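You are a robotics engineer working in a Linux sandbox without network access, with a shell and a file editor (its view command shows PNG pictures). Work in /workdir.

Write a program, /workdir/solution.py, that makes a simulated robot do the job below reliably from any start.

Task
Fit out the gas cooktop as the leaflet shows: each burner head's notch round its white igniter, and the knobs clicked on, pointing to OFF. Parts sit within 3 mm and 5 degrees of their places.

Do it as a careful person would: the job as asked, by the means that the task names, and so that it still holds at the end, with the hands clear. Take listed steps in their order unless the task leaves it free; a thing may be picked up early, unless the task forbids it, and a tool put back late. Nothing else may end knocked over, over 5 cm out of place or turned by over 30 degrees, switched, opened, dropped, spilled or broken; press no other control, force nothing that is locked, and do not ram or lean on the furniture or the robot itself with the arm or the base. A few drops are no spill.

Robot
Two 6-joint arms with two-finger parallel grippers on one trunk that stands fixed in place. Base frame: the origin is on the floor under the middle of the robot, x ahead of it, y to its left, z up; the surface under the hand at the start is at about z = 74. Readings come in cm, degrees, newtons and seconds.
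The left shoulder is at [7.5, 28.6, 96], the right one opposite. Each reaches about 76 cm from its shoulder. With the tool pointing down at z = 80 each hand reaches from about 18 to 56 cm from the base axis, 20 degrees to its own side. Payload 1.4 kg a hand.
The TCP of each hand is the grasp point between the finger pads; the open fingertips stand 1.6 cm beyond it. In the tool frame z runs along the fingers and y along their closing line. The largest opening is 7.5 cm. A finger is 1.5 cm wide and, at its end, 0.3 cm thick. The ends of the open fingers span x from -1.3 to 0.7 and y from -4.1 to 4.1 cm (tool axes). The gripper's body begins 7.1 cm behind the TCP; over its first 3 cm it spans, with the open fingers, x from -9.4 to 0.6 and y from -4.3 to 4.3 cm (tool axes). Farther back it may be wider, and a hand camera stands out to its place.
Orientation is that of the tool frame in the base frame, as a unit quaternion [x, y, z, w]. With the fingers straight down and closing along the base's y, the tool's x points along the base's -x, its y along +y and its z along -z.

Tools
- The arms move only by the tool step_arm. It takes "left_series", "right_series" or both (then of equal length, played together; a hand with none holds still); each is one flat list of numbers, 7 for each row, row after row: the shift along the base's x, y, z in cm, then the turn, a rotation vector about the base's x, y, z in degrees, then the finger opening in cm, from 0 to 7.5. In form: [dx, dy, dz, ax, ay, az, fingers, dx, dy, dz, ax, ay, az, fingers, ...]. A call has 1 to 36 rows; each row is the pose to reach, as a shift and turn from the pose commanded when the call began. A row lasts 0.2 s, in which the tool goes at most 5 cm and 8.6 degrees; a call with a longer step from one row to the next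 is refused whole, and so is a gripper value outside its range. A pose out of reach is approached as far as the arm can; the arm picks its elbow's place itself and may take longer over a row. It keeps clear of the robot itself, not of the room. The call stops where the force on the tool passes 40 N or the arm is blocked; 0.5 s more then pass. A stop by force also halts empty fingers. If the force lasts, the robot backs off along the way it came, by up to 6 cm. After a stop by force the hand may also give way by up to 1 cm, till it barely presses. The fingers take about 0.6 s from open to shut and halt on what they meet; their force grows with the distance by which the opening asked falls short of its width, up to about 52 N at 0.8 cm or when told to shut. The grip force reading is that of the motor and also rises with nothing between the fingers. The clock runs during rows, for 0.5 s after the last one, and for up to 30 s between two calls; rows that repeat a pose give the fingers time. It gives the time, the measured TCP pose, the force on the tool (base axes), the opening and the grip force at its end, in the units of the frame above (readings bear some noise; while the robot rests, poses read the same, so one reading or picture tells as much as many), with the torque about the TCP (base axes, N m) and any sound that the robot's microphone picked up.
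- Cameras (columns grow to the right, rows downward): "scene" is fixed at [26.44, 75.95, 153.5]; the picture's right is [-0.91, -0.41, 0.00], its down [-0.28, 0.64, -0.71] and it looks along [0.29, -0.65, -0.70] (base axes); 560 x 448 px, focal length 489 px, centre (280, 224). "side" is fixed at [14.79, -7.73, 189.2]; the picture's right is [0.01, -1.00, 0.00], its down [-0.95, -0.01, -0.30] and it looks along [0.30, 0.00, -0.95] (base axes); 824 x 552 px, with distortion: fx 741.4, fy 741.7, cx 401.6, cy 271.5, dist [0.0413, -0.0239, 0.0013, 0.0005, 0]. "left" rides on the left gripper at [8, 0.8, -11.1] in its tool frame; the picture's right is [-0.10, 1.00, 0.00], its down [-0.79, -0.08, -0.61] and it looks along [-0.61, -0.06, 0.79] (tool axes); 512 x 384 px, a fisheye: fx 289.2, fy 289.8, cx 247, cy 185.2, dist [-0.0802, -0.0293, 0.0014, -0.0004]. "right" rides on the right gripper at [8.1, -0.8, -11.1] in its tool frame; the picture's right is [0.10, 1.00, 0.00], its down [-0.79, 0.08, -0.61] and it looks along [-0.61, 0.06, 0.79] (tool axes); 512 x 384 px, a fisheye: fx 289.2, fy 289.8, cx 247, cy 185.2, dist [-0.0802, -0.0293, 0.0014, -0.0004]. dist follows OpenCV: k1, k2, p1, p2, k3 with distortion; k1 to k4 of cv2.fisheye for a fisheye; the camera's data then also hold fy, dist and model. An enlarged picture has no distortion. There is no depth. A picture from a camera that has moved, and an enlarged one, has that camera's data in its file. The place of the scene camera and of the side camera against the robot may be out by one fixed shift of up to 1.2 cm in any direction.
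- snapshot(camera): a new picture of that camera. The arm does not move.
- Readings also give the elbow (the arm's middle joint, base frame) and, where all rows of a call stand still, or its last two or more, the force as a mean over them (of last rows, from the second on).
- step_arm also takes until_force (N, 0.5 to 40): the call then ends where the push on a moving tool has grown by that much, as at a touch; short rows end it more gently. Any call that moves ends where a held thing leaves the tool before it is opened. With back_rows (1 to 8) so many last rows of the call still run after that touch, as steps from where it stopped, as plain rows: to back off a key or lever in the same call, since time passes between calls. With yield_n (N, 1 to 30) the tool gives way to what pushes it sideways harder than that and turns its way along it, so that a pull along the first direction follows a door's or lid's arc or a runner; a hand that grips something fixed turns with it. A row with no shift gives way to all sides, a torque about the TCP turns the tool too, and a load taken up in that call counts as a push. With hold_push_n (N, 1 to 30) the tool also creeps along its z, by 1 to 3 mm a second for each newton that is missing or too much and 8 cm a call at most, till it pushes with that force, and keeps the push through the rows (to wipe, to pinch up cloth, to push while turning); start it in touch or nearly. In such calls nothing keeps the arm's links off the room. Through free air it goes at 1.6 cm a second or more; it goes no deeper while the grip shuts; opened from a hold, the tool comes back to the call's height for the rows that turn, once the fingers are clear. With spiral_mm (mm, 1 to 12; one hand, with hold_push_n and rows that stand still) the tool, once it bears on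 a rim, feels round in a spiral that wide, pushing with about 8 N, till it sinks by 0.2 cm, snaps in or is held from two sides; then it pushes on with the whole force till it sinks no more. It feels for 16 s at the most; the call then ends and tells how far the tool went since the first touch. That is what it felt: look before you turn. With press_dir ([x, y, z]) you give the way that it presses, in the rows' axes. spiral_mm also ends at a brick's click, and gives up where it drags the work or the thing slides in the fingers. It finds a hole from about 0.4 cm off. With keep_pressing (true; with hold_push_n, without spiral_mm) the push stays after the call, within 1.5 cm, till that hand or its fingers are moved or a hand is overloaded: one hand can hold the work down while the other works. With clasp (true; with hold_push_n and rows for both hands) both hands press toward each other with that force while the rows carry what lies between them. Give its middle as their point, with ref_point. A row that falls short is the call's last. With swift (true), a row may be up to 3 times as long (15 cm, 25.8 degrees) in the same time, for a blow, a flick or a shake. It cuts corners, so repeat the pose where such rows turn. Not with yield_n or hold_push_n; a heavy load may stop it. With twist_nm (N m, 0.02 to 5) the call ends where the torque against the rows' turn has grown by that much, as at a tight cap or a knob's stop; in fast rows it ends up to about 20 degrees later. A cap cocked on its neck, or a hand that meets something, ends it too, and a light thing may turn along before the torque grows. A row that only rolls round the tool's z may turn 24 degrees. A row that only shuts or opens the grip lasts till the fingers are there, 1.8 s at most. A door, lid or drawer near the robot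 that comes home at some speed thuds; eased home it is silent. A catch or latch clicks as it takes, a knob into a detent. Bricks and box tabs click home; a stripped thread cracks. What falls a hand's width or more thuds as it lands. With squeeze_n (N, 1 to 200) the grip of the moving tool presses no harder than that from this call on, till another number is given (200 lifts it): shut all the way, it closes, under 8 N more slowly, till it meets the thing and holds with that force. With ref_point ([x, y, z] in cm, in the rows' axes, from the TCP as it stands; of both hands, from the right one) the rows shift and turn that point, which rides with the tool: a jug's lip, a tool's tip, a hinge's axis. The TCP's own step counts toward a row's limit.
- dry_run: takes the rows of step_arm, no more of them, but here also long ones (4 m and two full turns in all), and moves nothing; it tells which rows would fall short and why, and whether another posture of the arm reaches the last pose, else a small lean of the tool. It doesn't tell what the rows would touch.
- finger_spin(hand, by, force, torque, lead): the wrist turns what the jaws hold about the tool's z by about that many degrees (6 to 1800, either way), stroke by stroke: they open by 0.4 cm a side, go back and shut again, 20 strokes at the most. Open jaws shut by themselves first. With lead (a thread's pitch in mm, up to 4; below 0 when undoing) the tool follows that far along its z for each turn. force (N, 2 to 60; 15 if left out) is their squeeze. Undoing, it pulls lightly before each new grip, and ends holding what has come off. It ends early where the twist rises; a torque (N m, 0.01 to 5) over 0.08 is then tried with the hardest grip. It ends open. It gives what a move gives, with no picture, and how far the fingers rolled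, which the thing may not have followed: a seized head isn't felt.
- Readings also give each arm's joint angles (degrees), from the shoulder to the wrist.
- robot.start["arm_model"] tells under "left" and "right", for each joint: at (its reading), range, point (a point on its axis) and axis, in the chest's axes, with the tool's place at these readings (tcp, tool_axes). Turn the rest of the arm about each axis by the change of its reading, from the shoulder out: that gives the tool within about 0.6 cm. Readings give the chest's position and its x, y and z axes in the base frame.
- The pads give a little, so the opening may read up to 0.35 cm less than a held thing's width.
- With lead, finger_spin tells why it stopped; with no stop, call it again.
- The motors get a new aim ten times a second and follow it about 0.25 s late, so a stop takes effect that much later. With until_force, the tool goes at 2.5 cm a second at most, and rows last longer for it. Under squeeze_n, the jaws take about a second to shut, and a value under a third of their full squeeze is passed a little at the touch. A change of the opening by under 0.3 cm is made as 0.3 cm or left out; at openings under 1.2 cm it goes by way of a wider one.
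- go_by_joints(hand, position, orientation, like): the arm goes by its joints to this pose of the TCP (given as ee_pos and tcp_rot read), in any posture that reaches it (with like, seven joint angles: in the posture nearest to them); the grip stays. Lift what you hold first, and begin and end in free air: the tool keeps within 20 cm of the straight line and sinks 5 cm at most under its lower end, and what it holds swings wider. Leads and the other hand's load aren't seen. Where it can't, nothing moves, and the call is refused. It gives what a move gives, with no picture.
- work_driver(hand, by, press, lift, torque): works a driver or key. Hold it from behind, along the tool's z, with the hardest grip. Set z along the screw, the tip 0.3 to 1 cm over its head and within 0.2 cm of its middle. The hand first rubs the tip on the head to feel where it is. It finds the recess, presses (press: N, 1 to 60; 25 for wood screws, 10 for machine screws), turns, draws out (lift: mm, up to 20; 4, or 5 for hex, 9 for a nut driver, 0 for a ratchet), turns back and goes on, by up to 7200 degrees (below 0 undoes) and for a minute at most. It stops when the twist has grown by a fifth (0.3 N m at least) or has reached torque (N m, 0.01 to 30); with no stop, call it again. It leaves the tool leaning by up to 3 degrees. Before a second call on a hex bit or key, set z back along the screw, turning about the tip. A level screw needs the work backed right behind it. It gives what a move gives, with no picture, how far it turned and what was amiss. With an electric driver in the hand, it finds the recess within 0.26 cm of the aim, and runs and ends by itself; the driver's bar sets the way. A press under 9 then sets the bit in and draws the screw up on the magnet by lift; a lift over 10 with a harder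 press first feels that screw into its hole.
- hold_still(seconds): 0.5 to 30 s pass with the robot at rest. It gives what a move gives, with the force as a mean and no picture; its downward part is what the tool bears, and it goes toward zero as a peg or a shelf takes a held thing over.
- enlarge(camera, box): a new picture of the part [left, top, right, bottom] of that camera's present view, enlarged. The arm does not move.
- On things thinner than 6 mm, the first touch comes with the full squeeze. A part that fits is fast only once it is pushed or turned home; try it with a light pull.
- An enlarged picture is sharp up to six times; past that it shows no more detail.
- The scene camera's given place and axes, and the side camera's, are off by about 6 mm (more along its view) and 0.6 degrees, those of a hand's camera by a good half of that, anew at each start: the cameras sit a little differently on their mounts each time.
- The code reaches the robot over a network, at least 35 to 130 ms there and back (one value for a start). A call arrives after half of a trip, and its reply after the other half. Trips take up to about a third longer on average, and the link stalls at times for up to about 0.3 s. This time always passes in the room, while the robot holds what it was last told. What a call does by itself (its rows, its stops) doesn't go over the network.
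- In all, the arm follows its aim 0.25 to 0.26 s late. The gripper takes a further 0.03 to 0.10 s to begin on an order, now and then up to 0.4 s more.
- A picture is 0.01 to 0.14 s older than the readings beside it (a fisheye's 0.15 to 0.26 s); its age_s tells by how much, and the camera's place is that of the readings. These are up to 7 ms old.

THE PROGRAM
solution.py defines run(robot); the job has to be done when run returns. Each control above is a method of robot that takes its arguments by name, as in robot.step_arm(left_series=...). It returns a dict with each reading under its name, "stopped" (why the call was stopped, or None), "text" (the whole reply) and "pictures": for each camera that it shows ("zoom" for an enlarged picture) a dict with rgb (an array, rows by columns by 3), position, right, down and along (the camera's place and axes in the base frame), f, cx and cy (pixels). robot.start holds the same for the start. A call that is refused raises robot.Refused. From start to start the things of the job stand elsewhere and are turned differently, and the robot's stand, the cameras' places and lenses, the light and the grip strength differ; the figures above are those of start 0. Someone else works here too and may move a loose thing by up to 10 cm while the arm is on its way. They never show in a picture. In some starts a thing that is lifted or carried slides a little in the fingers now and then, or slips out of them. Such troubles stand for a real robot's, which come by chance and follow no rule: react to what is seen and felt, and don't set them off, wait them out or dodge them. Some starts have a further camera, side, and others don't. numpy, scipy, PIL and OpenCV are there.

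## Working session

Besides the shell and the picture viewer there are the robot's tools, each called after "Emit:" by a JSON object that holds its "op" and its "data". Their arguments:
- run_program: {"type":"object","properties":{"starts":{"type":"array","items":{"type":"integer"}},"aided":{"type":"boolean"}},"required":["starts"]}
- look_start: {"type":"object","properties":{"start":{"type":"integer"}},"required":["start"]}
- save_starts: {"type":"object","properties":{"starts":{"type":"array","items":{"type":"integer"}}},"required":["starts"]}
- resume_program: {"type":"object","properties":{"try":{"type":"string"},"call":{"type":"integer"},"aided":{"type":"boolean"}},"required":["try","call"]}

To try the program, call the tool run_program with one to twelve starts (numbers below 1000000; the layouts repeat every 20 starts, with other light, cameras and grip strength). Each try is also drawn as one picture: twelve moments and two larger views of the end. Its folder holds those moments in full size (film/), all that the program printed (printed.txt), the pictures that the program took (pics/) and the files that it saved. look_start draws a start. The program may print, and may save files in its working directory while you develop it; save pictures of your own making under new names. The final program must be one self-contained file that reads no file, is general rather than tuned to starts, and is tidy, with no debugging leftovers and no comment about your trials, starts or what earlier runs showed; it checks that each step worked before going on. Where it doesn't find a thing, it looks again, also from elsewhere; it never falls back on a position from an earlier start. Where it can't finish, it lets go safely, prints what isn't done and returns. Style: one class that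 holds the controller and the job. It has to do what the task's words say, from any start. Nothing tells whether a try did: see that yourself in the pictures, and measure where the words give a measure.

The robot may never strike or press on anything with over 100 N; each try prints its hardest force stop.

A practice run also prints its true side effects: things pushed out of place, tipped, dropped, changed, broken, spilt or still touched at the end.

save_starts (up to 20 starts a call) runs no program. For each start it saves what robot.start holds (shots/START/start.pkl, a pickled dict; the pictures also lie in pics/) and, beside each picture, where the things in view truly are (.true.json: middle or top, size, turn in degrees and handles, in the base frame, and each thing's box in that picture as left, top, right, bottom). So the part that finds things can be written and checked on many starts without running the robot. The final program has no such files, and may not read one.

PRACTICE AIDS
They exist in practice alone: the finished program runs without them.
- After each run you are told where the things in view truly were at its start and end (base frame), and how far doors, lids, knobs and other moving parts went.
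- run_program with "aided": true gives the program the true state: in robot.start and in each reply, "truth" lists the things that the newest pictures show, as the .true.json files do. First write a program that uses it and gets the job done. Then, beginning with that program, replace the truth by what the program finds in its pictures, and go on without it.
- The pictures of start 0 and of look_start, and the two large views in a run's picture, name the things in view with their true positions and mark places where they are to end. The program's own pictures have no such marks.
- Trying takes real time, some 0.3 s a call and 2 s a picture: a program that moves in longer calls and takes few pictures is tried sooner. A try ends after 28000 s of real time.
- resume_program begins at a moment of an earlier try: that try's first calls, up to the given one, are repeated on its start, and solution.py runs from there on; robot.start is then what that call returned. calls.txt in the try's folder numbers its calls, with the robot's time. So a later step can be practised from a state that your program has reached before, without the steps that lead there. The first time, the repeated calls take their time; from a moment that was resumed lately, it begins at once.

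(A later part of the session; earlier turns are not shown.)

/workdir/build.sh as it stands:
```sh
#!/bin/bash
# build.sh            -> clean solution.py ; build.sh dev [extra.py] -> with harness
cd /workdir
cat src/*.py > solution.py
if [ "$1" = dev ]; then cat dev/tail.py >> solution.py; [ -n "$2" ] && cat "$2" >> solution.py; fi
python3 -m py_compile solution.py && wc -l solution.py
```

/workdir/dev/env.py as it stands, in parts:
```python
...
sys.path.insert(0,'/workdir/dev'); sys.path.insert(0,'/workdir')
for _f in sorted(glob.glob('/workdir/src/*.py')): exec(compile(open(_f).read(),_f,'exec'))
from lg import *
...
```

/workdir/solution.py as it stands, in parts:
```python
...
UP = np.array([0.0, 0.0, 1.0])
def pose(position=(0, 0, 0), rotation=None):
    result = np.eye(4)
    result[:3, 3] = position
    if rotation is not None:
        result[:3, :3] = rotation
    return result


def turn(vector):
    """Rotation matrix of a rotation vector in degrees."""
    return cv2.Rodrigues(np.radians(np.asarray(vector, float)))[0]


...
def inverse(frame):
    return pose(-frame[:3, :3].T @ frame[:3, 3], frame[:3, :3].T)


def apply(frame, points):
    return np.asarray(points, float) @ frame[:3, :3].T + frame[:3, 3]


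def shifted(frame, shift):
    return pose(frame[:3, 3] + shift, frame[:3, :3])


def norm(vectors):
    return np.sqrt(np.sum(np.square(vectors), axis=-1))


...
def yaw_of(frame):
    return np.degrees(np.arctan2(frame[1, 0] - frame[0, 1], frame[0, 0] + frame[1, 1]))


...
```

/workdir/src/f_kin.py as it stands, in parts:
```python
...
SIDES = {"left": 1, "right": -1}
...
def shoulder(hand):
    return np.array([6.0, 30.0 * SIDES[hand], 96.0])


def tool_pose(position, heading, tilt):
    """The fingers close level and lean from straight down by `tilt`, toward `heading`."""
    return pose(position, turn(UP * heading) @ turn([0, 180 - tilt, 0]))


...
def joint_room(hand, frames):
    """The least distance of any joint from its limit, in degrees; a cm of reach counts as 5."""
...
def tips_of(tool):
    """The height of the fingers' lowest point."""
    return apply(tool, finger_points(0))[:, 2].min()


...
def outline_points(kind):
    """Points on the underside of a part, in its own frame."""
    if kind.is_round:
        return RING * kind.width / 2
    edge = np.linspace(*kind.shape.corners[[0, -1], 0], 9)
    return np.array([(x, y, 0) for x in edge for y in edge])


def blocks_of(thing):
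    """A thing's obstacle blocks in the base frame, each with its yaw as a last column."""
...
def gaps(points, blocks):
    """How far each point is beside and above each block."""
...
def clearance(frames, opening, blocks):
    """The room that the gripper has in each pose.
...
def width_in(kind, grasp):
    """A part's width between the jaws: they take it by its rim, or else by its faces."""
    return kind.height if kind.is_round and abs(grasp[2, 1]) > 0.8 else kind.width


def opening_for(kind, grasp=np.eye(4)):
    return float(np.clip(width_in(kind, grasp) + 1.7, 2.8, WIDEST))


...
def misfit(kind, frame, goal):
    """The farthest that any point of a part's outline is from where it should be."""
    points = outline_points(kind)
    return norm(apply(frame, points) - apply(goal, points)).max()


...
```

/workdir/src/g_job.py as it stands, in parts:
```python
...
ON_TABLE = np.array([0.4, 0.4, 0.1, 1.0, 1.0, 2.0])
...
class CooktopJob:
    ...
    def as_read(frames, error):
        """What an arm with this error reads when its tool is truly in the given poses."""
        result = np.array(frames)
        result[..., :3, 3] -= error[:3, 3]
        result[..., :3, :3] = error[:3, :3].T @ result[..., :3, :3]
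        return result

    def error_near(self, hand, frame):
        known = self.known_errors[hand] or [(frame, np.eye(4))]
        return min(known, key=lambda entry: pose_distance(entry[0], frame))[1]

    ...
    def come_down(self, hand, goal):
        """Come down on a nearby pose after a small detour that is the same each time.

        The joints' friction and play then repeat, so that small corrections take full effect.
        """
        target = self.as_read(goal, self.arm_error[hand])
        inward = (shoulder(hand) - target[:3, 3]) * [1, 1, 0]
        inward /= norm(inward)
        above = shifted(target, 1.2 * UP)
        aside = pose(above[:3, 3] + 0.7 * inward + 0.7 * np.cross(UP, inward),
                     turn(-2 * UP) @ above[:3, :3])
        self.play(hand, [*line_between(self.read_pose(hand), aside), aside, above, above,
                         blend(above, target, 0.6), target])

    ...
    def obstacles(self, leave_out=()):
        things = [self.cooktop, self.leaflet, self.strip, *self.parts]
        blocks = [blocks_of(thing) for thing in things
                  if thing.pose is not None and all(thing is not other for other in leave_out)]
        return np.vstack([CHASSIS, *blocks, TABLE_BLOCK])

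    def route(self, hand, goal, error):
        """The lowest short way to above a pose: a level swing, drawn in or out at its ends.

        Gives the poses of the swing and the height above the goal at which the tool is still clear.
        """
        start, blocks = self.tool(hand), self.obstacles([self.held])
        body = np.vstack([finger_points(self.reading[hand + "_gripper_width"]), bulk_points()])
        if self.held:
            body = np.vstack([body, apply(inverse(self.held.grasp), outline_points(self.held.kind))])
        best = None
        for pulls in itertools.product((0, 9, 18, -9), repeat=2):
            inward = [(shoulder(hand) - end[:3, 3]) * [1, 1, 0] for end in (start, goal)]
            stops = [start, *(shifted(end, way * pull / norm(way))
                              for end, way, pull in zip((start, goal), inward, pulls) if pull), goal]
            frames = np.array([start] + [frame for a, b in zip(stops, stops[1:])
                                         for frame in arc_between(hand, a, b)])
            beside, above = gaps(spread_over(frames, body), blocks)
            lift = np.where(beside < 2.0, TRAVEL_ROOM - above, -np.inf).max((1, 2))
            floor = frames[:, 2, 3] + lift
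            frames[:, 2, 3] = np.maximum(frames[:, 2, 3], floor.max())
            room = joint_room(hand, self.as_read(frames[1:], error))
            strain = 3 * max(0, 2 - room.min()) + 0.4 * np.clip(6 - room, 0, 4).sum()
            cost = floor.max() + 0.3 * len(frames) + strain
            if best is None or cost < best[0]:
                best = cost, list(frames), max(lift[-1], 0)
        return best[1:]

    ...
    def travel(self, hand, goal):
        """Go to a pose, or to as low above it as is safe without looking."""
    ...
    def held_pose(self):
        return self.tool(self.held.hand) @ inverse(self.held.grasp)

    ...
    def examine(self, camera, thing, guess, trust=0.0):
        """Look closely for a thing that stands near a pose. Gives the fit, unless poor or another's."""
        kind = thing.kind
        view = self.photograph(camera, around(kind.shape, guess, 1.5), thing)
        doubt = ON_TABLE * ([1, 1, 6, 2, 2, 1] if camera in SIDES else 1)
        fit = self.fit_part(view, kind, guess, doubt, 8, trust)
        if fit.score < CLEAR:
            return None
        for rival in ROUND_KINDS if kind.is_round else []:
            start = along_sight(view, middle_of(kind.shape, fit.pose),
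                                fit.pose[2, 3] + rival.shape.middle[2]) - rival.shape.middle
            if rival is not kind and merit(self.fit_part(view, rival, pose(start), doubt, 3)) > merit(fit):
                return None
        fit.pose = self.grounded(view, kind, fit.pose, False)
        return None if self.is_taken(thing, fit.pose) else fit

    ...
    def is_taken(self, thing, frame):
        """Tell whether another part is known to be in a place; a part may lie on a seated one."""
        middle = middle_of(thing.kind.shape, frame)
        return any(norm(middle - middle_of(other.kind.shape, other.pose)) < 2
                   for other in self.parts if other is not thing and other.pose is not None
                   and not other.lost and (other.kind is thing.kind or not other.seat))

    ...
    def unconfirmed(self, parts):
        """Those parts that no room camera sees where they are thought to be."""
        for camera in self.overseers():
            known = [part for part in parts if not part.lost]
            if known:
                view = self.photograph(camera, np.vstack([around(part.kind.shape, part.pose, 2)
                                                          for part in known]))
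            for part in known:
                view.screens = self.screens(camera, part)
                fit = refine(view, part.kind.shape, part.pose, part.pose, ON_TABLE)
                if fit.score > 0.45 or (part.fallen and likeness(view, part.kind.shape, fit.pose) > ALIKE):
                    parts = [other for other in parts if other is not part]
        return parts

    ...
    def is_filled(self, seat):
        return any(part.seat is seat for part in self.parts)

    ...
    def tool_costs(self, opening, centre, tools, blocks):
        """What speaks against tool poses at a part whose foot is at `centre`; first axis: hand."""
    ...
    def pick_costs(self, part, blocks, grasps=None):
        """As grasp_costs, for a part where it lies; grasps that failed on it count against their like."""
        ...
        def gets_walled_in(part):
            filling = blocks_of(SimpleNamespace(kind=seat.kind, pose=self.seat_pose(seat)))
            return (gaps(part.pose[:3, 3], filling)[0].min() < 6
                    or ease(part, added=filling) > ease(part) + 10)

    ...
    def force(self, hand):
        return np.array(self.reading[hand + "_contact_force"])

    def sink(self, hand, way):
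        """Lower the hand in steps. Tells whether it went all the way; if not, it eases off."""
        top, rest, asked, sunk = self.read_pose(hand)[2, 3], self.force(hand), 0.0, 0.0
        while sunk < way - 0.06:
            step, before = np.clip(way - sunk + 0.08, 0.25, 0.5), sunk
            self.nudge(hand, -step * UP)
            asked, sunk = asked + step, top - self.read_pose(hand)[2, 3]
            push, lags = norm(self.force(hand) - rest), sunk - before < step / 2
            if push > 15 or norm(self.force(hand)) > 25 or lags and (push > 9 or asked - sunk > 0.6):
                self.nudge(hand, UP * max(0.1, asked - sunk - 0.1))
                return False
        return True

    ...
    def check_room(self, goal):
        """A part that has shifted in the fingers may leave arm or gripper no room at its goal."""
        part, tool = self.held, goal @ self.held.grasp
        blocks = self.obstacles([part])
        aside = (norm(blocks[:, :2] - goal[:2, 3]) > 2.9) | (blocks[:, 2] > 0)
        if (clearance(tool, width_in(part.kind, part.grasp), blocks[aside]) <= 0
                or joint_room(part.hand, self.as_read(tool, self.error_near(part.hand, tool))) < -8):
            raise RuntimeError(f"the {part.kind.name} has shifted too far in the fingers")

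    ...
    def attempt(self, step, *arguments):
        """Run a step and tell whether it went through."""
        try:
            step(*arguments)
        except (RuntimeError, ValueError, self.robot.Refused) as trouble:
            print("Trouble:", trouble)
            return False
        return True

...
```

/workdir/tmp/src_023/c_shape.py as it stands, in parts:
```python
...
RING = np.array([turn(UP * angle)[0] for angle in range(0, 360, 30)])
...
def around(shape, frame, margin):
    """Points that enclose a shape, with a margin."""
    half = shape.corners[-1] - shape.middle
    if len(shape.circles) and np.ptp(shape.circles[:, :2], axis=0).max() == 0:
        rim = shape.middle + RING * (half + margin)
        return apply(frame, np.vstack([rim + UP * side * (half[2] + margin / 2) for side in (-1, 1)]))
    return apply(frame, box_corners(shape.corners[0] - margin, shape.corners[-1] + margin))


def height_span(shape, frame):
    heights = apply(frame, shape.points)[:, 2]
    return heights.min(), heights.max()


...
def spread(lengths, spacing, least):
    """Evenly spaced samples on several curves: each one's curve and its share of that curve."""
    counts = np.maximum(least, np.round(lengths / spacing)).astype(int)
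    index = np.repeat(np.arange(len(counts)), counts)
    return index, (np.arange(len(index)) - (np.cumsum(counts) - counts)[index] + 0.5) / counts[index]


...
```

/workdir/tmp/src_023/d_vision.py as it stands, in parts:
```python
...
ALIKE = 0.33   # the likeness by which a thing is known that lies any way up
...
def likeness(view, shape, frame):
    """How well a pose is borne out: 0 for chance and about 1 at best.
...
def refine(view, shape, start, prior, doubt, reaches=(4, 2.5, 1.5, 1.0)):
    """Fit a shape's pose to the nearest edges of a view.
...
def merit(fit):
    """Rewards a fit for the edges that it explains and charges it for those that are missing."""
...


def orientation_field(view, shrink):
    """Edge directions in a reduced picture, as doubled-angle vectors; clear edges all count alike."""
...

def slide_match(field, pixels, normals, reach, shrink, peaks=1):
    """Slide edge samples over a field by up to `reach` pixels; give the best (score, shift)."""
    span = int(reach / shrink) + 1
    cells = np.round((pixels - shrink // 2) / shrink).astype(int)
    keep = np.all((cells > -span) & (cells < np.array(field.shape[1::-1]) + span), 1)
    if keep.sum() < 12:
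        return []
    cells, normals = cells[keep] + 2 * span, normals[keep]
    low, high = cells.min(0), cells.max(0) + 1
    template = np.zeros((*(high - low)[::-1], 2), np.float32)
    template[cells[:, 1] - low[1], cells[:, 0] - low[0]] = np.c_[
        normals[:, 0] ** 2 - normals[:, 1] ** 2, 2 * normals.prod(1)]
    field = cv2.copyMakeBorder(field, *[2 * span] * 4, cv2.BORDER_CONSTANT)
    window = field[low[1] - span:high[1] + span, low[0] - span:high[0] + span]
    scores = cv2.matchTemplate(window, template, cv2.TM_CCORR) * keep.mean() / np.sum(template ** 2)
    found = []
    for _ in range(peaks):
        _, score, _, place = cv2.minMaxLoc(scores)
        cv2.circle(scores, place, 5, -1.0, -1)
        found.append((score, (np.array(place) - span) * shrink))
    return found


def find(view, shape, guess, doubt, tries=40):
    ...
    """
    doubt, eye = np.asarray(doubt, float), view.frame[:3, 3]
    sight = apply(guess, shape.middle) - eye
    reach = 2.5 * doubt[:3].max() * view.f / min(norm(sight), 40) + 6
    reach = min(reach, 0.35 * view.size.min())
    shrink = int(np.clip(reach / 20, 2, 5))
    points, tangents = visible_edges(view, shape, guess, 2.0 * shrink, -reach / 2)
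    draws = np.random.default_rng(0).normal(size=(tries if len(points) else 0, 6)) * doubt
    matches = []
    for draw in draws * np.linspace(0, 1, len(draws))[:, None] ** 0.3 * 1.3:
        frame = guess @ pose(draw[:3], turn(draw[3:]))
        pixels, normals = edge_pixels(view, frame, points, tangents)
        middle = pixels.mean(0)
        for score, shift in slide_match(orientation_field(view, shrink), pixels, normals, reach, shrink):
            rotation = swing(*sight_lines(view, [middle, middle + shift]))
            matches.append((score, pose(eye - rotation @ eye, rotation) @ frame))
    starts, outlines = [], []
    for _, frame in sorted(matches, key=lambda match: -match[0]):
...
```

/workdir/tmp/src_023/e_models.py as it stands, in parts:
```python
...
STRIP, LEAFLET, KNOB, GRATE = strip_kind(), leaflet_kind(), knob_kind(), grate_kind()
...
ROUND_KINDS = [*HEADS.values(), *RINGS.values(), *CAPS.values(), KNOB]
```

View /workdir/tmp/a.png

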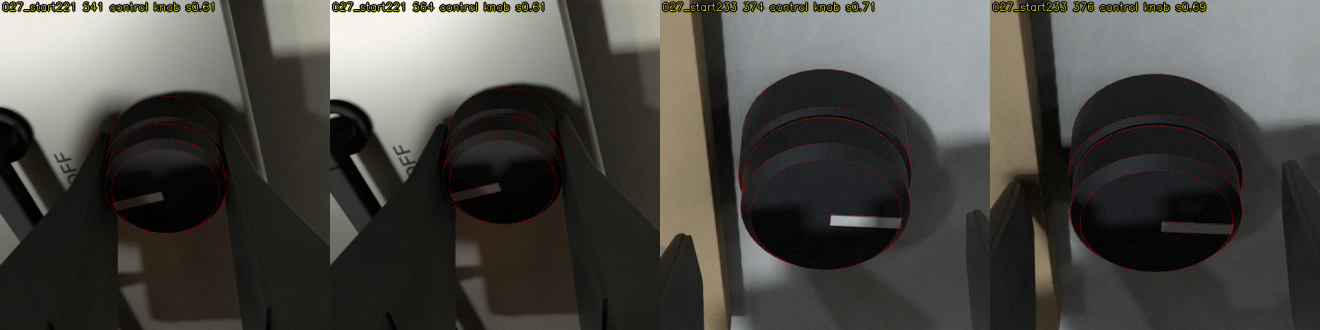

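```bash
cd /workdir && awk 'length($0)>100{print FILENAME":"FNR": "$0}' src/*.py | sed 's#src/##'; ./build.sh >/dev/null; python3 - <<'E'
import ast,re,collections
src=open('solution.py').read(); t=ast.parse(src)
words=collections.Counter(re.findall(r'\w+',src))
for n in ast.walk(t):
    if isinstance(n,ast.FunctionDef):
        if words[n.name]<2: print('unused def',n.name)
        names=collections.Counter(x.id for x in ast.walk(n) if isinstance(x,ast.Name) and isinstance(x.ctx,ast.Load))
        for x in ast.walk(n):
            if isinstance(x,ast.Name) and isinstance(x.ctx,ast.Store) and x.id not in names and x.id!='_': print('unused var',n.name,x.id)
        for a in n.args.args:
            if a.arg not in names: print('unused arg',n.name,a.arg)
for n in t.body:
    if isinstance(n,ast.Assign):
        for x in ast.walk(n.targets[0]):
            if isinstance(x,ast.Name) and words[x.id]<2: print('unused const',x.id)
E
```

```text
c_shape.py:25:     shape.points = np.vstack([*(RING * r + [x, y, z] for x, y, r, z in circles), *shape.lines, *solids])
c_shape.py:50:         return apply(frame, np.vstack([rim + UP * side * (half[2] + margin / 2) for side in (-1, 1)]))
c_shape.py:134:     return index, (np.arange(len(index)) - (np.cumsum(counts) - counts)[index] + 0.5) / counts[index]
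d_vision.py:192:     """Search at random, ever more narrowly, among poses that move the edges by some `reach` pixels."""
d_vision.py:226:     """Edge directions in a reduced picture, as doubled-angle vectors; clear edges all count alike."""
d_vision.py:233:         flanks = [cv2.remap(strength, grid + side * across, None, cv2.INTER_LINEAR) for side in (1, -1)]
d_vision.py:269:     Outlines of varied distance and orientation are slid over the view, and the best are followed up.
d_vision.py:283:         for score, shift in slide_match(orientation_field(view, shrink), pixels, normals, reach, shrink):
e_models.py:63:     pointer = [(x, y, 2.436) for x, y in ((0.09, 0.145), (1.52, 0.145), (1.52, -0.145), (0.09, -0.145))]
e_models.py:65:     grips = [(0, 0, 0.35, 0), (0, 0, 1.3, 2), (0.15, 0, 1.65, 6), (0.4, 0, 1.85, 12), (0.5, 0, 2, 25)]
e_models.py:70:     quarter = [((7.03, -7.77, 1.0), (7.77, 7.77, 1.81)), ((7.03, -0.314, 1.81), (7.77, 0.314, 5.69)),
e_models.py:72:     boxes = [np.array(box) @ np.round(turn(UP * yaw)) for box in quarter for yaw in range(0, 360, 90)]
e_models.py:118:     steps = [(up * slope[0, 2] + 6, 0, 6, 21.2, 0, (up + 3) * slope[2, 2]) for up in range(0, 30, 3)]
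f_kin.py:33:     """The arm's level direction, the tool's pitch (rad) along it, and how far out and up the wrist is."""
f_kin.py:58:     """The pose, moved in or out as far as it takes to keep the elbow from straightening or folding up."""
f_kin.py:71:     points += [(FINGER_FRONT, side * opening / 2, z) for side in (1, -1) for z in (-0.35, -0.7, -1.4, -1.8)]
f_kin.py:119:         return np.array([[*middle, 0, 0, norm(points[:, :2] - middle).max(), points[:, 2].max(), 0]])
f_kin.py:193:     """Grasps with level jaws, by the widest rim or the faces, on a round part that lies any way up."""
f_kin.py:195:     waist = apply(frame, UP * (kind.height / 2 if by_faces else z[radius > radius.max() - 0.01].mean()))
g_job.py:75:         """A part engages with its seat over the last `depth` cm, and needs the seat `below` filled."""
g_job.py:112:         An arm that is nearly stretched takes longer to settle; one that falls short goes no further.
g_job.py:178:             body = np.vstack([body, apply(inverse(self.held.grasp), outline_points(self.held.kind))])
g_job.py:183:                               for end, way, pull in zip((start, goal), inward, pulls) if pull), goal]
g_job.py:198:         """Rise to the first pose of a route and follow it, taking on the error expected at its end."""
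g_job.py:342:         """Register a camera and, if need be, seek the leaflet behind the cooktop. Tells if both worked."""
g_job.py:355:         """Fit a part. A notch or pointer is sought all round it, and weighed against earlier looks."""
g_job.py:383:         """Look closely for a thing that stands near a pose. Gives the fit, unless poor or another's."""
g_job.py:393:             if rival is not kind and merit(self.fit_part(view, rival, pose(start), doubt, 3)) > merit(fit):
g_job.py:399:         """Look closely for a part in several poses at one place. Gives the fits, likeliest first."""
g_job.py:448:         barred = np.vstack([blocks_of(self.leaflet), blocks_of(self.cooktop)[:0 if thing.fallen else 1]])
g_job.py:455:             elif (len(places) < 7 and (score > 0.15 or not places) and gaps(middle, barred)[0].min() > 0
g_job.py:461:         """Follow up the leads for a thing, and take note of where it is. Tells whether it was found."""
g_job.py:488:         self.travel(hand, tool_pose(shoulder(hand) + turn(UP * heading) @ [32, 0, 8], heading, tilt))
g_job.py:518:                 if fit.score > 0.45 or (part.fallen and likeness(view, part.kind.shape, fit.pose) > ALIKE):
g_job.py:544:         covered = [seat.below for seat in self.seats if self.is_filled(seat) and seat.kind is not GRATE]
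g_job.py:552:         """Measure the hand against the cooktop, in a new view or a given one; tell if that worked."""
g_job.py:661:         """What speaks against each grasp, by hand, grip, heading and tilt, on a part in this pose."""
g_job.py:665:         """As grasp_costs, for a part where it lies; grasps that failed on it count against their like."""
g_job.py:725:             costs = self.tool_costs(opening_for(kind, grasp), spot, pose(spot) @ frames @ grasp, blocks)
g_job.py:733:                 best = SimpleNamespace(cost=costs[index], part=part, goal=pose(spot) @ frames[index],
g_job.py:738:         """A carry that turns a fallen part towards upright, or takes it to where that can be done."""
g_job.py:742:             for hand, costs in zip(SIDES, self.pick_costs(part, blocks, grasps) if len(grasps) else ()):
g_job.py:761:             return self.pick_costs(part, np.vstack([added, self.obstacles([part, *leave_out])])).min()
g_job.py:773:             (self.plan_clearing(other) for other in others if not other.set_downs and gets_walled_in(other)),
g_job.py:799:         """Poses, drawn back or leaning less, that bring a part in from below the hand camera's view."""
g_job.py:806:         frames = shifted(tool, (below - 3) * back / (back @ back)), tool @ pose(rotation=turn([0, nod, 0]))
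g_job.py:825:             over = UP * (height_span(part.kind.shape, part.pose)[1] + 0.7 - tips_of(part.pose @ grasp))
g_job.py:850:         outline = apply(inverse(self.cooktop.pose) @ self.held_pose(), outline_points(self.held.kind))
g_job.py:900:             if push > 15 or norm(self.force(hand)) > 25 or lags and (push > 9 or asked - sunk > 0.6):
g_job.py:931:             self.come_down(part.hand, shifted(target @ part.grasp, UP * (height + 0.3 * (attempt == 0))))
g_job.py:947:                 or joint_room(part.hand, self.as_read(tool, self.error_near(part.hand, tool))) < -8):
g_job.py:1000:             if (part.kind is seat.kind and not part.lost and misfit(part.kind, part.pose, goal) < 0.28
g_job.py:1012:         """After a step went wrong: put down what is held, and draw the hands up clear of the work."""
unused def __init__
```

```bash
cd /workdir && rm -rf tmp/src_027 && cp -r src tmp/src_027 && cat > tmp/wrap.py <<'E'
def edit(name,pairs):
    p='/workdir/src/'+name; s=open(p).read()
    for a,b in pairs:
        assert s.count(a)==1,(name,s.count(a),a); s=s.replace(a,b)
    open(p,'w').write(s)
edit('c_shape.py',[
('''    shape.points = np.vstack([*(RING * r + [x, y, z] for x, y, r, z in circles), *shape.lines, *solids])
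''','''    rims = [RING * r + [x, y, z] for x, y, r, z in circles]
    shape.points = np.vstack([*rims, *shape.lines, *solids])
'''),
('''        rim = shape.middle + RING * (half + margin)
        return apply(frame, np.vstack([rim + UP * side * (half[2] + margin / 2) for side in (-1, 1)]))
''','''        rim, rise = shape.middle + RING * (half + margin), UP * (half[2] + margin / 2)
        return apply(frame, np.vstack([rim - rise, rim + rise]))
'''),
('''    index = np.repeat(np.arange(len(counts)), counts)
    return index, (np.arange(len(index)) - (np.cumsum(counts) - counts)[index] + 0.5) / counts[index]
''','''    index, firsts = np.repeat(np.arange(len(counts)), counts), np.cumsum(counts) - counts
    return index, (np.arange(len(index)) - firsts[index] + 0.5) / counts[index]
''')])
edit('d_vision.py',[
('Search at random, ever more narrowly, among poses that move the edges by some `reach` pixels.','Search at random, ever more narrowly, among poses that move the edges by `reach` pixels.'),
('Edge directions in a reduced picture, as doubled-angle vectors; clear edges all count alike.','Edge directions in a reduced picture, as doubled-angle vectors; clear edges count alike.'),
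('''        flanks = [cv2.remap(strength, grid + side * across, None, cv2.INTER_LINEAR) for side in (1, -1)]
''','''        flanks = [cv2.remap(strength, grid + side * across, None, cv2.INTER_LINEAR)
                  for side in (1, -1)]
'''),
('Outlines of varied distance and orientation are slid over the view, and the best are followed up.','Outlines of varied distance and orientation are slid over the view; the best are followed up.'),
('''    matches = []
    for draw in draws''','''    field, matches = orientation_field(view, shrink), []
    for draw in draws'''),
('slide_match(orientation_field(view, shrink), pixels,','slide_match(field, pixels,')])
edit('e_models.py',[
('''    pointer = [(x, y, 2.436) for x, y in ((0.09, 0.145), (1.52, 0.145), (1.52, -0.145), (0.09, -0.145))]
''','''    pointer = [(x, 0.145 * side, 2.436) for x, side in ((0.09, 1), (1.52, 1), (1.52, -1), (0.09, -1))]
'''.replace('pointer = [(x, 0.145 * side, 2.436) for','pointer = [(x, 0.145 * side, 2.436)\n               for')),
('''(0.15, 0, 1.65, 6), (0.4, 0, 1.85, 12), (0.5, 0, 2, 25)]''','''(0.15, 0, 1.65, 6), (0.4, 0, 1.85, 12),
             (0.5, 0, 2, 25)]'''),
('''    quarter = [((7.03, -7.77, 1.0), (7.77, 7.77, 1.81)), ((7.03, -0.314, 1.81), (7.77, 0.314, 5.69)),
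''','''    quarter = [((7.03, -7.77, 1.0), (7.77, 7.77, 1.81)),
               ((7.03, -0.314, 1.81), (7.77, 0.314, 5.69)),
'''),
('''np.round(turn(UP * yaw)) for box in quarter for yaw''','''np.round(turn(UP * yaw))
             for box in quarter for yaw'''),
('''(up + 3) * slope[2, 2]) for up in''','''(up + 3) * slope[2, 2])
             for up in''')])
edit('f_kin.py',[
("The arm's level direction, the tool's pitch (rad) along it, and how far out and up the wrist is.","The arm's direction, the tool's pitch (rad) along it, and how far out and up the wrist is."),
('The pose, moved in or out as far as it takes to keep the elbow from straightening or folding up.','The pose, moved in or out so far that the elbow neither straightens nor folds up.'),
('''side * opening / 2, z) for side in (1, -1) for z in (-0.35''','''side * opening / 2, z)
               for side in (1, -1) for z in (-0.35'''),
('''        return np.array([[*middle, 0, 0, norm(points[:, :2] - middle).max(), points[:, 2].max(), 0]])
''','''        radius = norm(points[:, :2] - middle).max()
        return np.array([[*middle, 0, 0, radius, points[:, 2].max(), 0]])
'''),
('Grasps with level jaws, by the widest rim or the faces, on a round part that lies any way up.','Grasps with level jaws, by the widest rim or the faces, on a round part lying any way up.'),
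('''    waist = apply(frame, UP * (kind.height / 2 if by_faces else z[radius > radius.max() - 0.01].mean()))
''','''    rim = z[radius > radius.max() - 0.01].mean()
    waist = apply(frame, UP * (kind.height / 2 if by_faces else rim))
''')])
edit('g_job.py',[
('A part engages with its seat over the last `depth` cm, and needs the seat `below` filled.','A part engages with its seat over the last `depth` cm, once the seat `below` is filled.'),
('An arm that is nearly stretched takes longer to settle; one that falls short goes no further.','An arm that is nearly stretched takes longer to settle; one that falls short stays put.'),
('''            body = np.vstack([body, apply(inverse(self.held.grasp), outline_points(self.held.kind))])
''','''            load = apply(inverse(self.held.grasp), outline_points(self.held.kind))
            body = np.vstack([body, load])
'''),
('''        best = None
        for pulls in itertools.product((0, 9, 18, -9), repeat=2):
            inward = [(shoulder(hand) - end[:3, 3]) * [1, 1, 0] for end in (start, goal)]
            stops = [start, *(shifted(end, way * pull / norm(way))
                              for end, way, pull in zip((start, goal), inward, pulls) if pull), goal]
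''','''        best = None
        for pulls in itertools.product((0, 9, 18, -9), repeat=2):
            stops = [start, *(shifted(end, pull * inward_at(hand, end))
                              for end, pull in zip((start, goal), pulls) if pull), goal]
'''),
('''        inward = (shoulder(hand) - target[:3, 3]) * [1, 1, 0]
        inward /= norm(inward)
        above = shifted(target, 1.2 * UP)
''','''        inward, above = inward_at(hand, target), shifted(target, 1.2 * UP)
'''),
('Rise to the first pose of a route and follow it, taking on the error expected at its end.','Rise to the start of a route and follow it, taking on the error expected at its end.'),
('Register a camera and, if need be, seek the leaflet behind the cooktop. Tells if both worked.','Register a camera and, if need be, let it seek the leaflet. Tells if both worked.'),
('Fit a part. A notch or pointer is sought all round it, and weighed against earlier looks.','Fit a part. A notch or pointer is sought all round, and weighed against earlier looks.'),
("Look closely for a thing that stands near a pose. Gives the fit, unless poor or another's.","Look closely for a thing standing near a pose. Gives the fit, unless poor or a rival's."),
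('''        for rival in ROUND_KINDS if kind.is_round else []:
''','''        for rival in (other for other in ROUND_KINDS if kind.is_round and other is not kind):
'''),
('''            if rival is not kind and merit(self''','''            if merit(self'''),
('Look closely for a part in several poses at one place. Gives the fits, likeliest first.','Look closely for a part in several poses at one place. Gives the fits, best first.'),
('''        barred = np.vstack([blocks_of(self.leaflet), blocks_of(self.cooktop)[:0 if thing.fallen else 1]])
''','''        barred = blocks_of(self.leaflet)
        if not thing.fallen:
            barred = np.vstack([barred, blocks_of(self.cooktop)[:1]])
'''),
('''            elif (len(places) < 7 and (score > 0.15 or not places) and gaps(middle, barred)[0].min() > 0
                  and not self.is_taken(thing, frame)):
''','''            elif (len(places) < 7 and (score > 0.15 or not places)
                  and gaps(middle, barred)[0].min() > 0 and not self.is_taken(thing, frame)):
'''),
('Follow up the leads for a thing, and take note of where it is. Tells whether it was found.','Follow up the leads for a thing, and note where it is. Tells whether it was found.'),
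('''        self.travel(hand, tool_pose(shoulder(hand) + turn(UP * heading) @ [32, 0, 8], heading, tilt))
''','''        place = shoulder(hand) + turn(UP * heading) @ [32, 0, 8]
        self.travel(hand, tool_pose(place, heading, tilt))
'''),
('''                fit = refine(view, part.kind.shape, part.pose, part.pose, ON_TABLE)
                if fit.score > 0.45 or (part.fallen and likeness(view, part.kind.shape, fit.pose) > ALIKE):
''','''                shape = part.kind.shape
                fit = refine(view, shape, part.pose, part.pose, ON_TABLE)
                if fit.score > 0.45 or (part.fallen and likeness(view, shape, fit.pose) > ALIKE):
'''),
('''for seat in self.seats if self.is_filled(seat) and seat.kind is not GRATE]''','''for seat in self.seats
                   if self.is_filled(seat) and seat.kind is not GRATE]'''),
('Measure the hand against the cooktop, in a new view or a given one; tell if that worked.','Measure the hand against the cooktop, in a new or a given view; tell if that worked.'),
('What speaks against each grasp, by hand, grip, heading and tilt, on a part in this pose.','What speaks against each grasp on a part in this pose: by hand, grip, heading, tilt.'),
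('As grasp_costs, for a part where it lies; grasps that failed on it count against their like.','As grasp_costs, for a part where it lies; failed grasps count against their like.'),
('''            costs = self.tool_costs(opening_for(kind, grasp), spot, pose(spot) @ frames @ grasp, blocks)
''','''            goals = pose(spot) @ frames
            costs = self.tool_costs(opening_for(kind, grasp), spot, goals @ grasp, blocks)
'''),
('goal=pose(spot) @ frames[index],','goal=goals[index],'),
('A carry that turns a fallen part towards upright, or takes it to where that can be done.','A carry that turns a fallen part toward upright, or takes it to where that can be done.'),
('''            for hand, costs in zip(SIDES, self.pick_costs(part, blocks, grasps) if len(grasps) else ()):
''','''            if len(grasps) == 0:
                continue
            for hand, costs in zip(SIDES, self.pick_costs(part, blocks, grasps)):
'''),
('''            return self.pick_costs(part, np.vstack([added, self.obstacles([part, *leave_out])])).min()
''','''            blocks = np.vstack([added, self.obstacles([part, *leave_out])])
            return self.pick_costs(part, blocks).min()
'''),
('''for other in others if not other.set_downs and gets_walled_in(other)),''','''for other in others
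             if not other.set_downs and gets_walled_in(other)),'''),
("Poses, drawn back or leaning less, that bring a part in from below the hand camera's view.","Poses, drawn back or leaning less, that show a part lying below the hand camera's view."),
('''        frames = shifted(tool, (below - 3) * back / (back @ back)), tool @ pose(rotation=turn([0, nod, 0]))
''','''        frames = (shifted(tool, (below - 3) * back / (back @ back)),
                  tool @ pose(rotation=turn([0, nod, 0])))
'''),
('''            over = UP * (height_span(part.kind.shape, part.pose)[1] + 0.7 - tips_of(part.pose @ grasp))
''','''            top = height_span(part.kind.shape, part.pose)[1]
            over = UP * (top + 0.7 - tips_of(part.pose @ grasp))
'''),
('''        outline = apply(inverse(self.cooktop.pose) @ self.held_pose(), outline_points(self.held.kind))
''','''        frame = inverse(self.cooktop.pose) @ self.held_pose()
        outline = apply(frame, outline_points(self.held.kind))
'''),
('''            push, lags = norm(self.force(hand) - rest), sunk - before < step / 2
            if push > 15 or norm(self.force(hand)) > 25 or lags and (push > 9 or asked - sunk > 0.6):
''','''            push = norm(self.force(hand) - rest)
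            stalls = sunk - before < step / 2 and (push > 9 or asked - sunk > 0.6)
            if stalls or push > 15 or norm(self.force(hand)) > 25:
'''),
('''            self.come_down(part.hand, shifted(target @ part.grasp, UP * (height + 0.3 * (attempt == 0))))
''','''            over = UP * (height + 0.3 * (attempt == 0))
            self.come_down(part.hand, shifted(target @ part.grasp, over))
'''),
('''        if (clearance(tool, width_in(part.kind, part.grasp), blocks[aside]) <= 0
                or joint_room(part.hand, self.as_read(tool, self.error_near(part.hand, tool))) < -8):
''','''        room = joint_room(part.hand, self.as_read(tool, self.error_near(part.hand, tool)))
        if room < -8 or clearance(tool, width_in(part.kind, part.grasp), blocks[aside]) <= 0:
'''),
('''            if (part.kind is seat.kind and not part.lost and misfit(part.kind, part.pose, goal) < 0.28
                    and abs(yaw_of(inverse(goal) @ part.pose)) < 4):
''','''            if (part.kind is seat.kind and not part.lost
                    and misfit(part.kind, part.pose, goal) < 0.28
                    and abs(yaw_of(inverse(goal) @ part.pose)) < 4):
'''),
('After a step went wrong: put down what is held, and draw the hands up clear of the work.','After a step went wrong: put down what is held, and draw the hands clear of the work.'),
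('except (RuntimeError, ValueError, self.robot.Refused) as trouble:','except (RuntimeError, ValueError, cv2.error, self.robot.Refused) as trouble:'),
])
edit('f_kin.py',[('''def tool_pose(''','''def inward_at(hand, frame):
    """The level direction from a pose toward the arm's shoulder."""
    way = (shoulder(hand) - frame[:3, 3]) * [1, 1, 0]
    return way / norm(way)


def tool_pose(''')])
E
python3 tmp/wrap.py && awk 'length($0)>100{print FILENAME":"FNR": "$0}' src/*.py; ./build.sh dev; python3 -c "import solution"; grep -n -B3 -A1 '^# ---' solution.py | grep -c '^[0-9]*-$'
```

```text
src/g_job.py:75:         """A part engages with its seat over the last `depth` cm, once the seat `below` is filled."""
src/g_job.py:381:         """Look closely for a thing standing near a pose. Gives the fit, unless poor or a rival's."""
src/g_job.py:742:         """A carry that turns a fallen part toward upright, or takes it to where that can be done."""
src/g_job.py:807:         """Poses, drawn back or leaning less, that show a part lying below the hand camera's view."""
2288 solution.py
17
```

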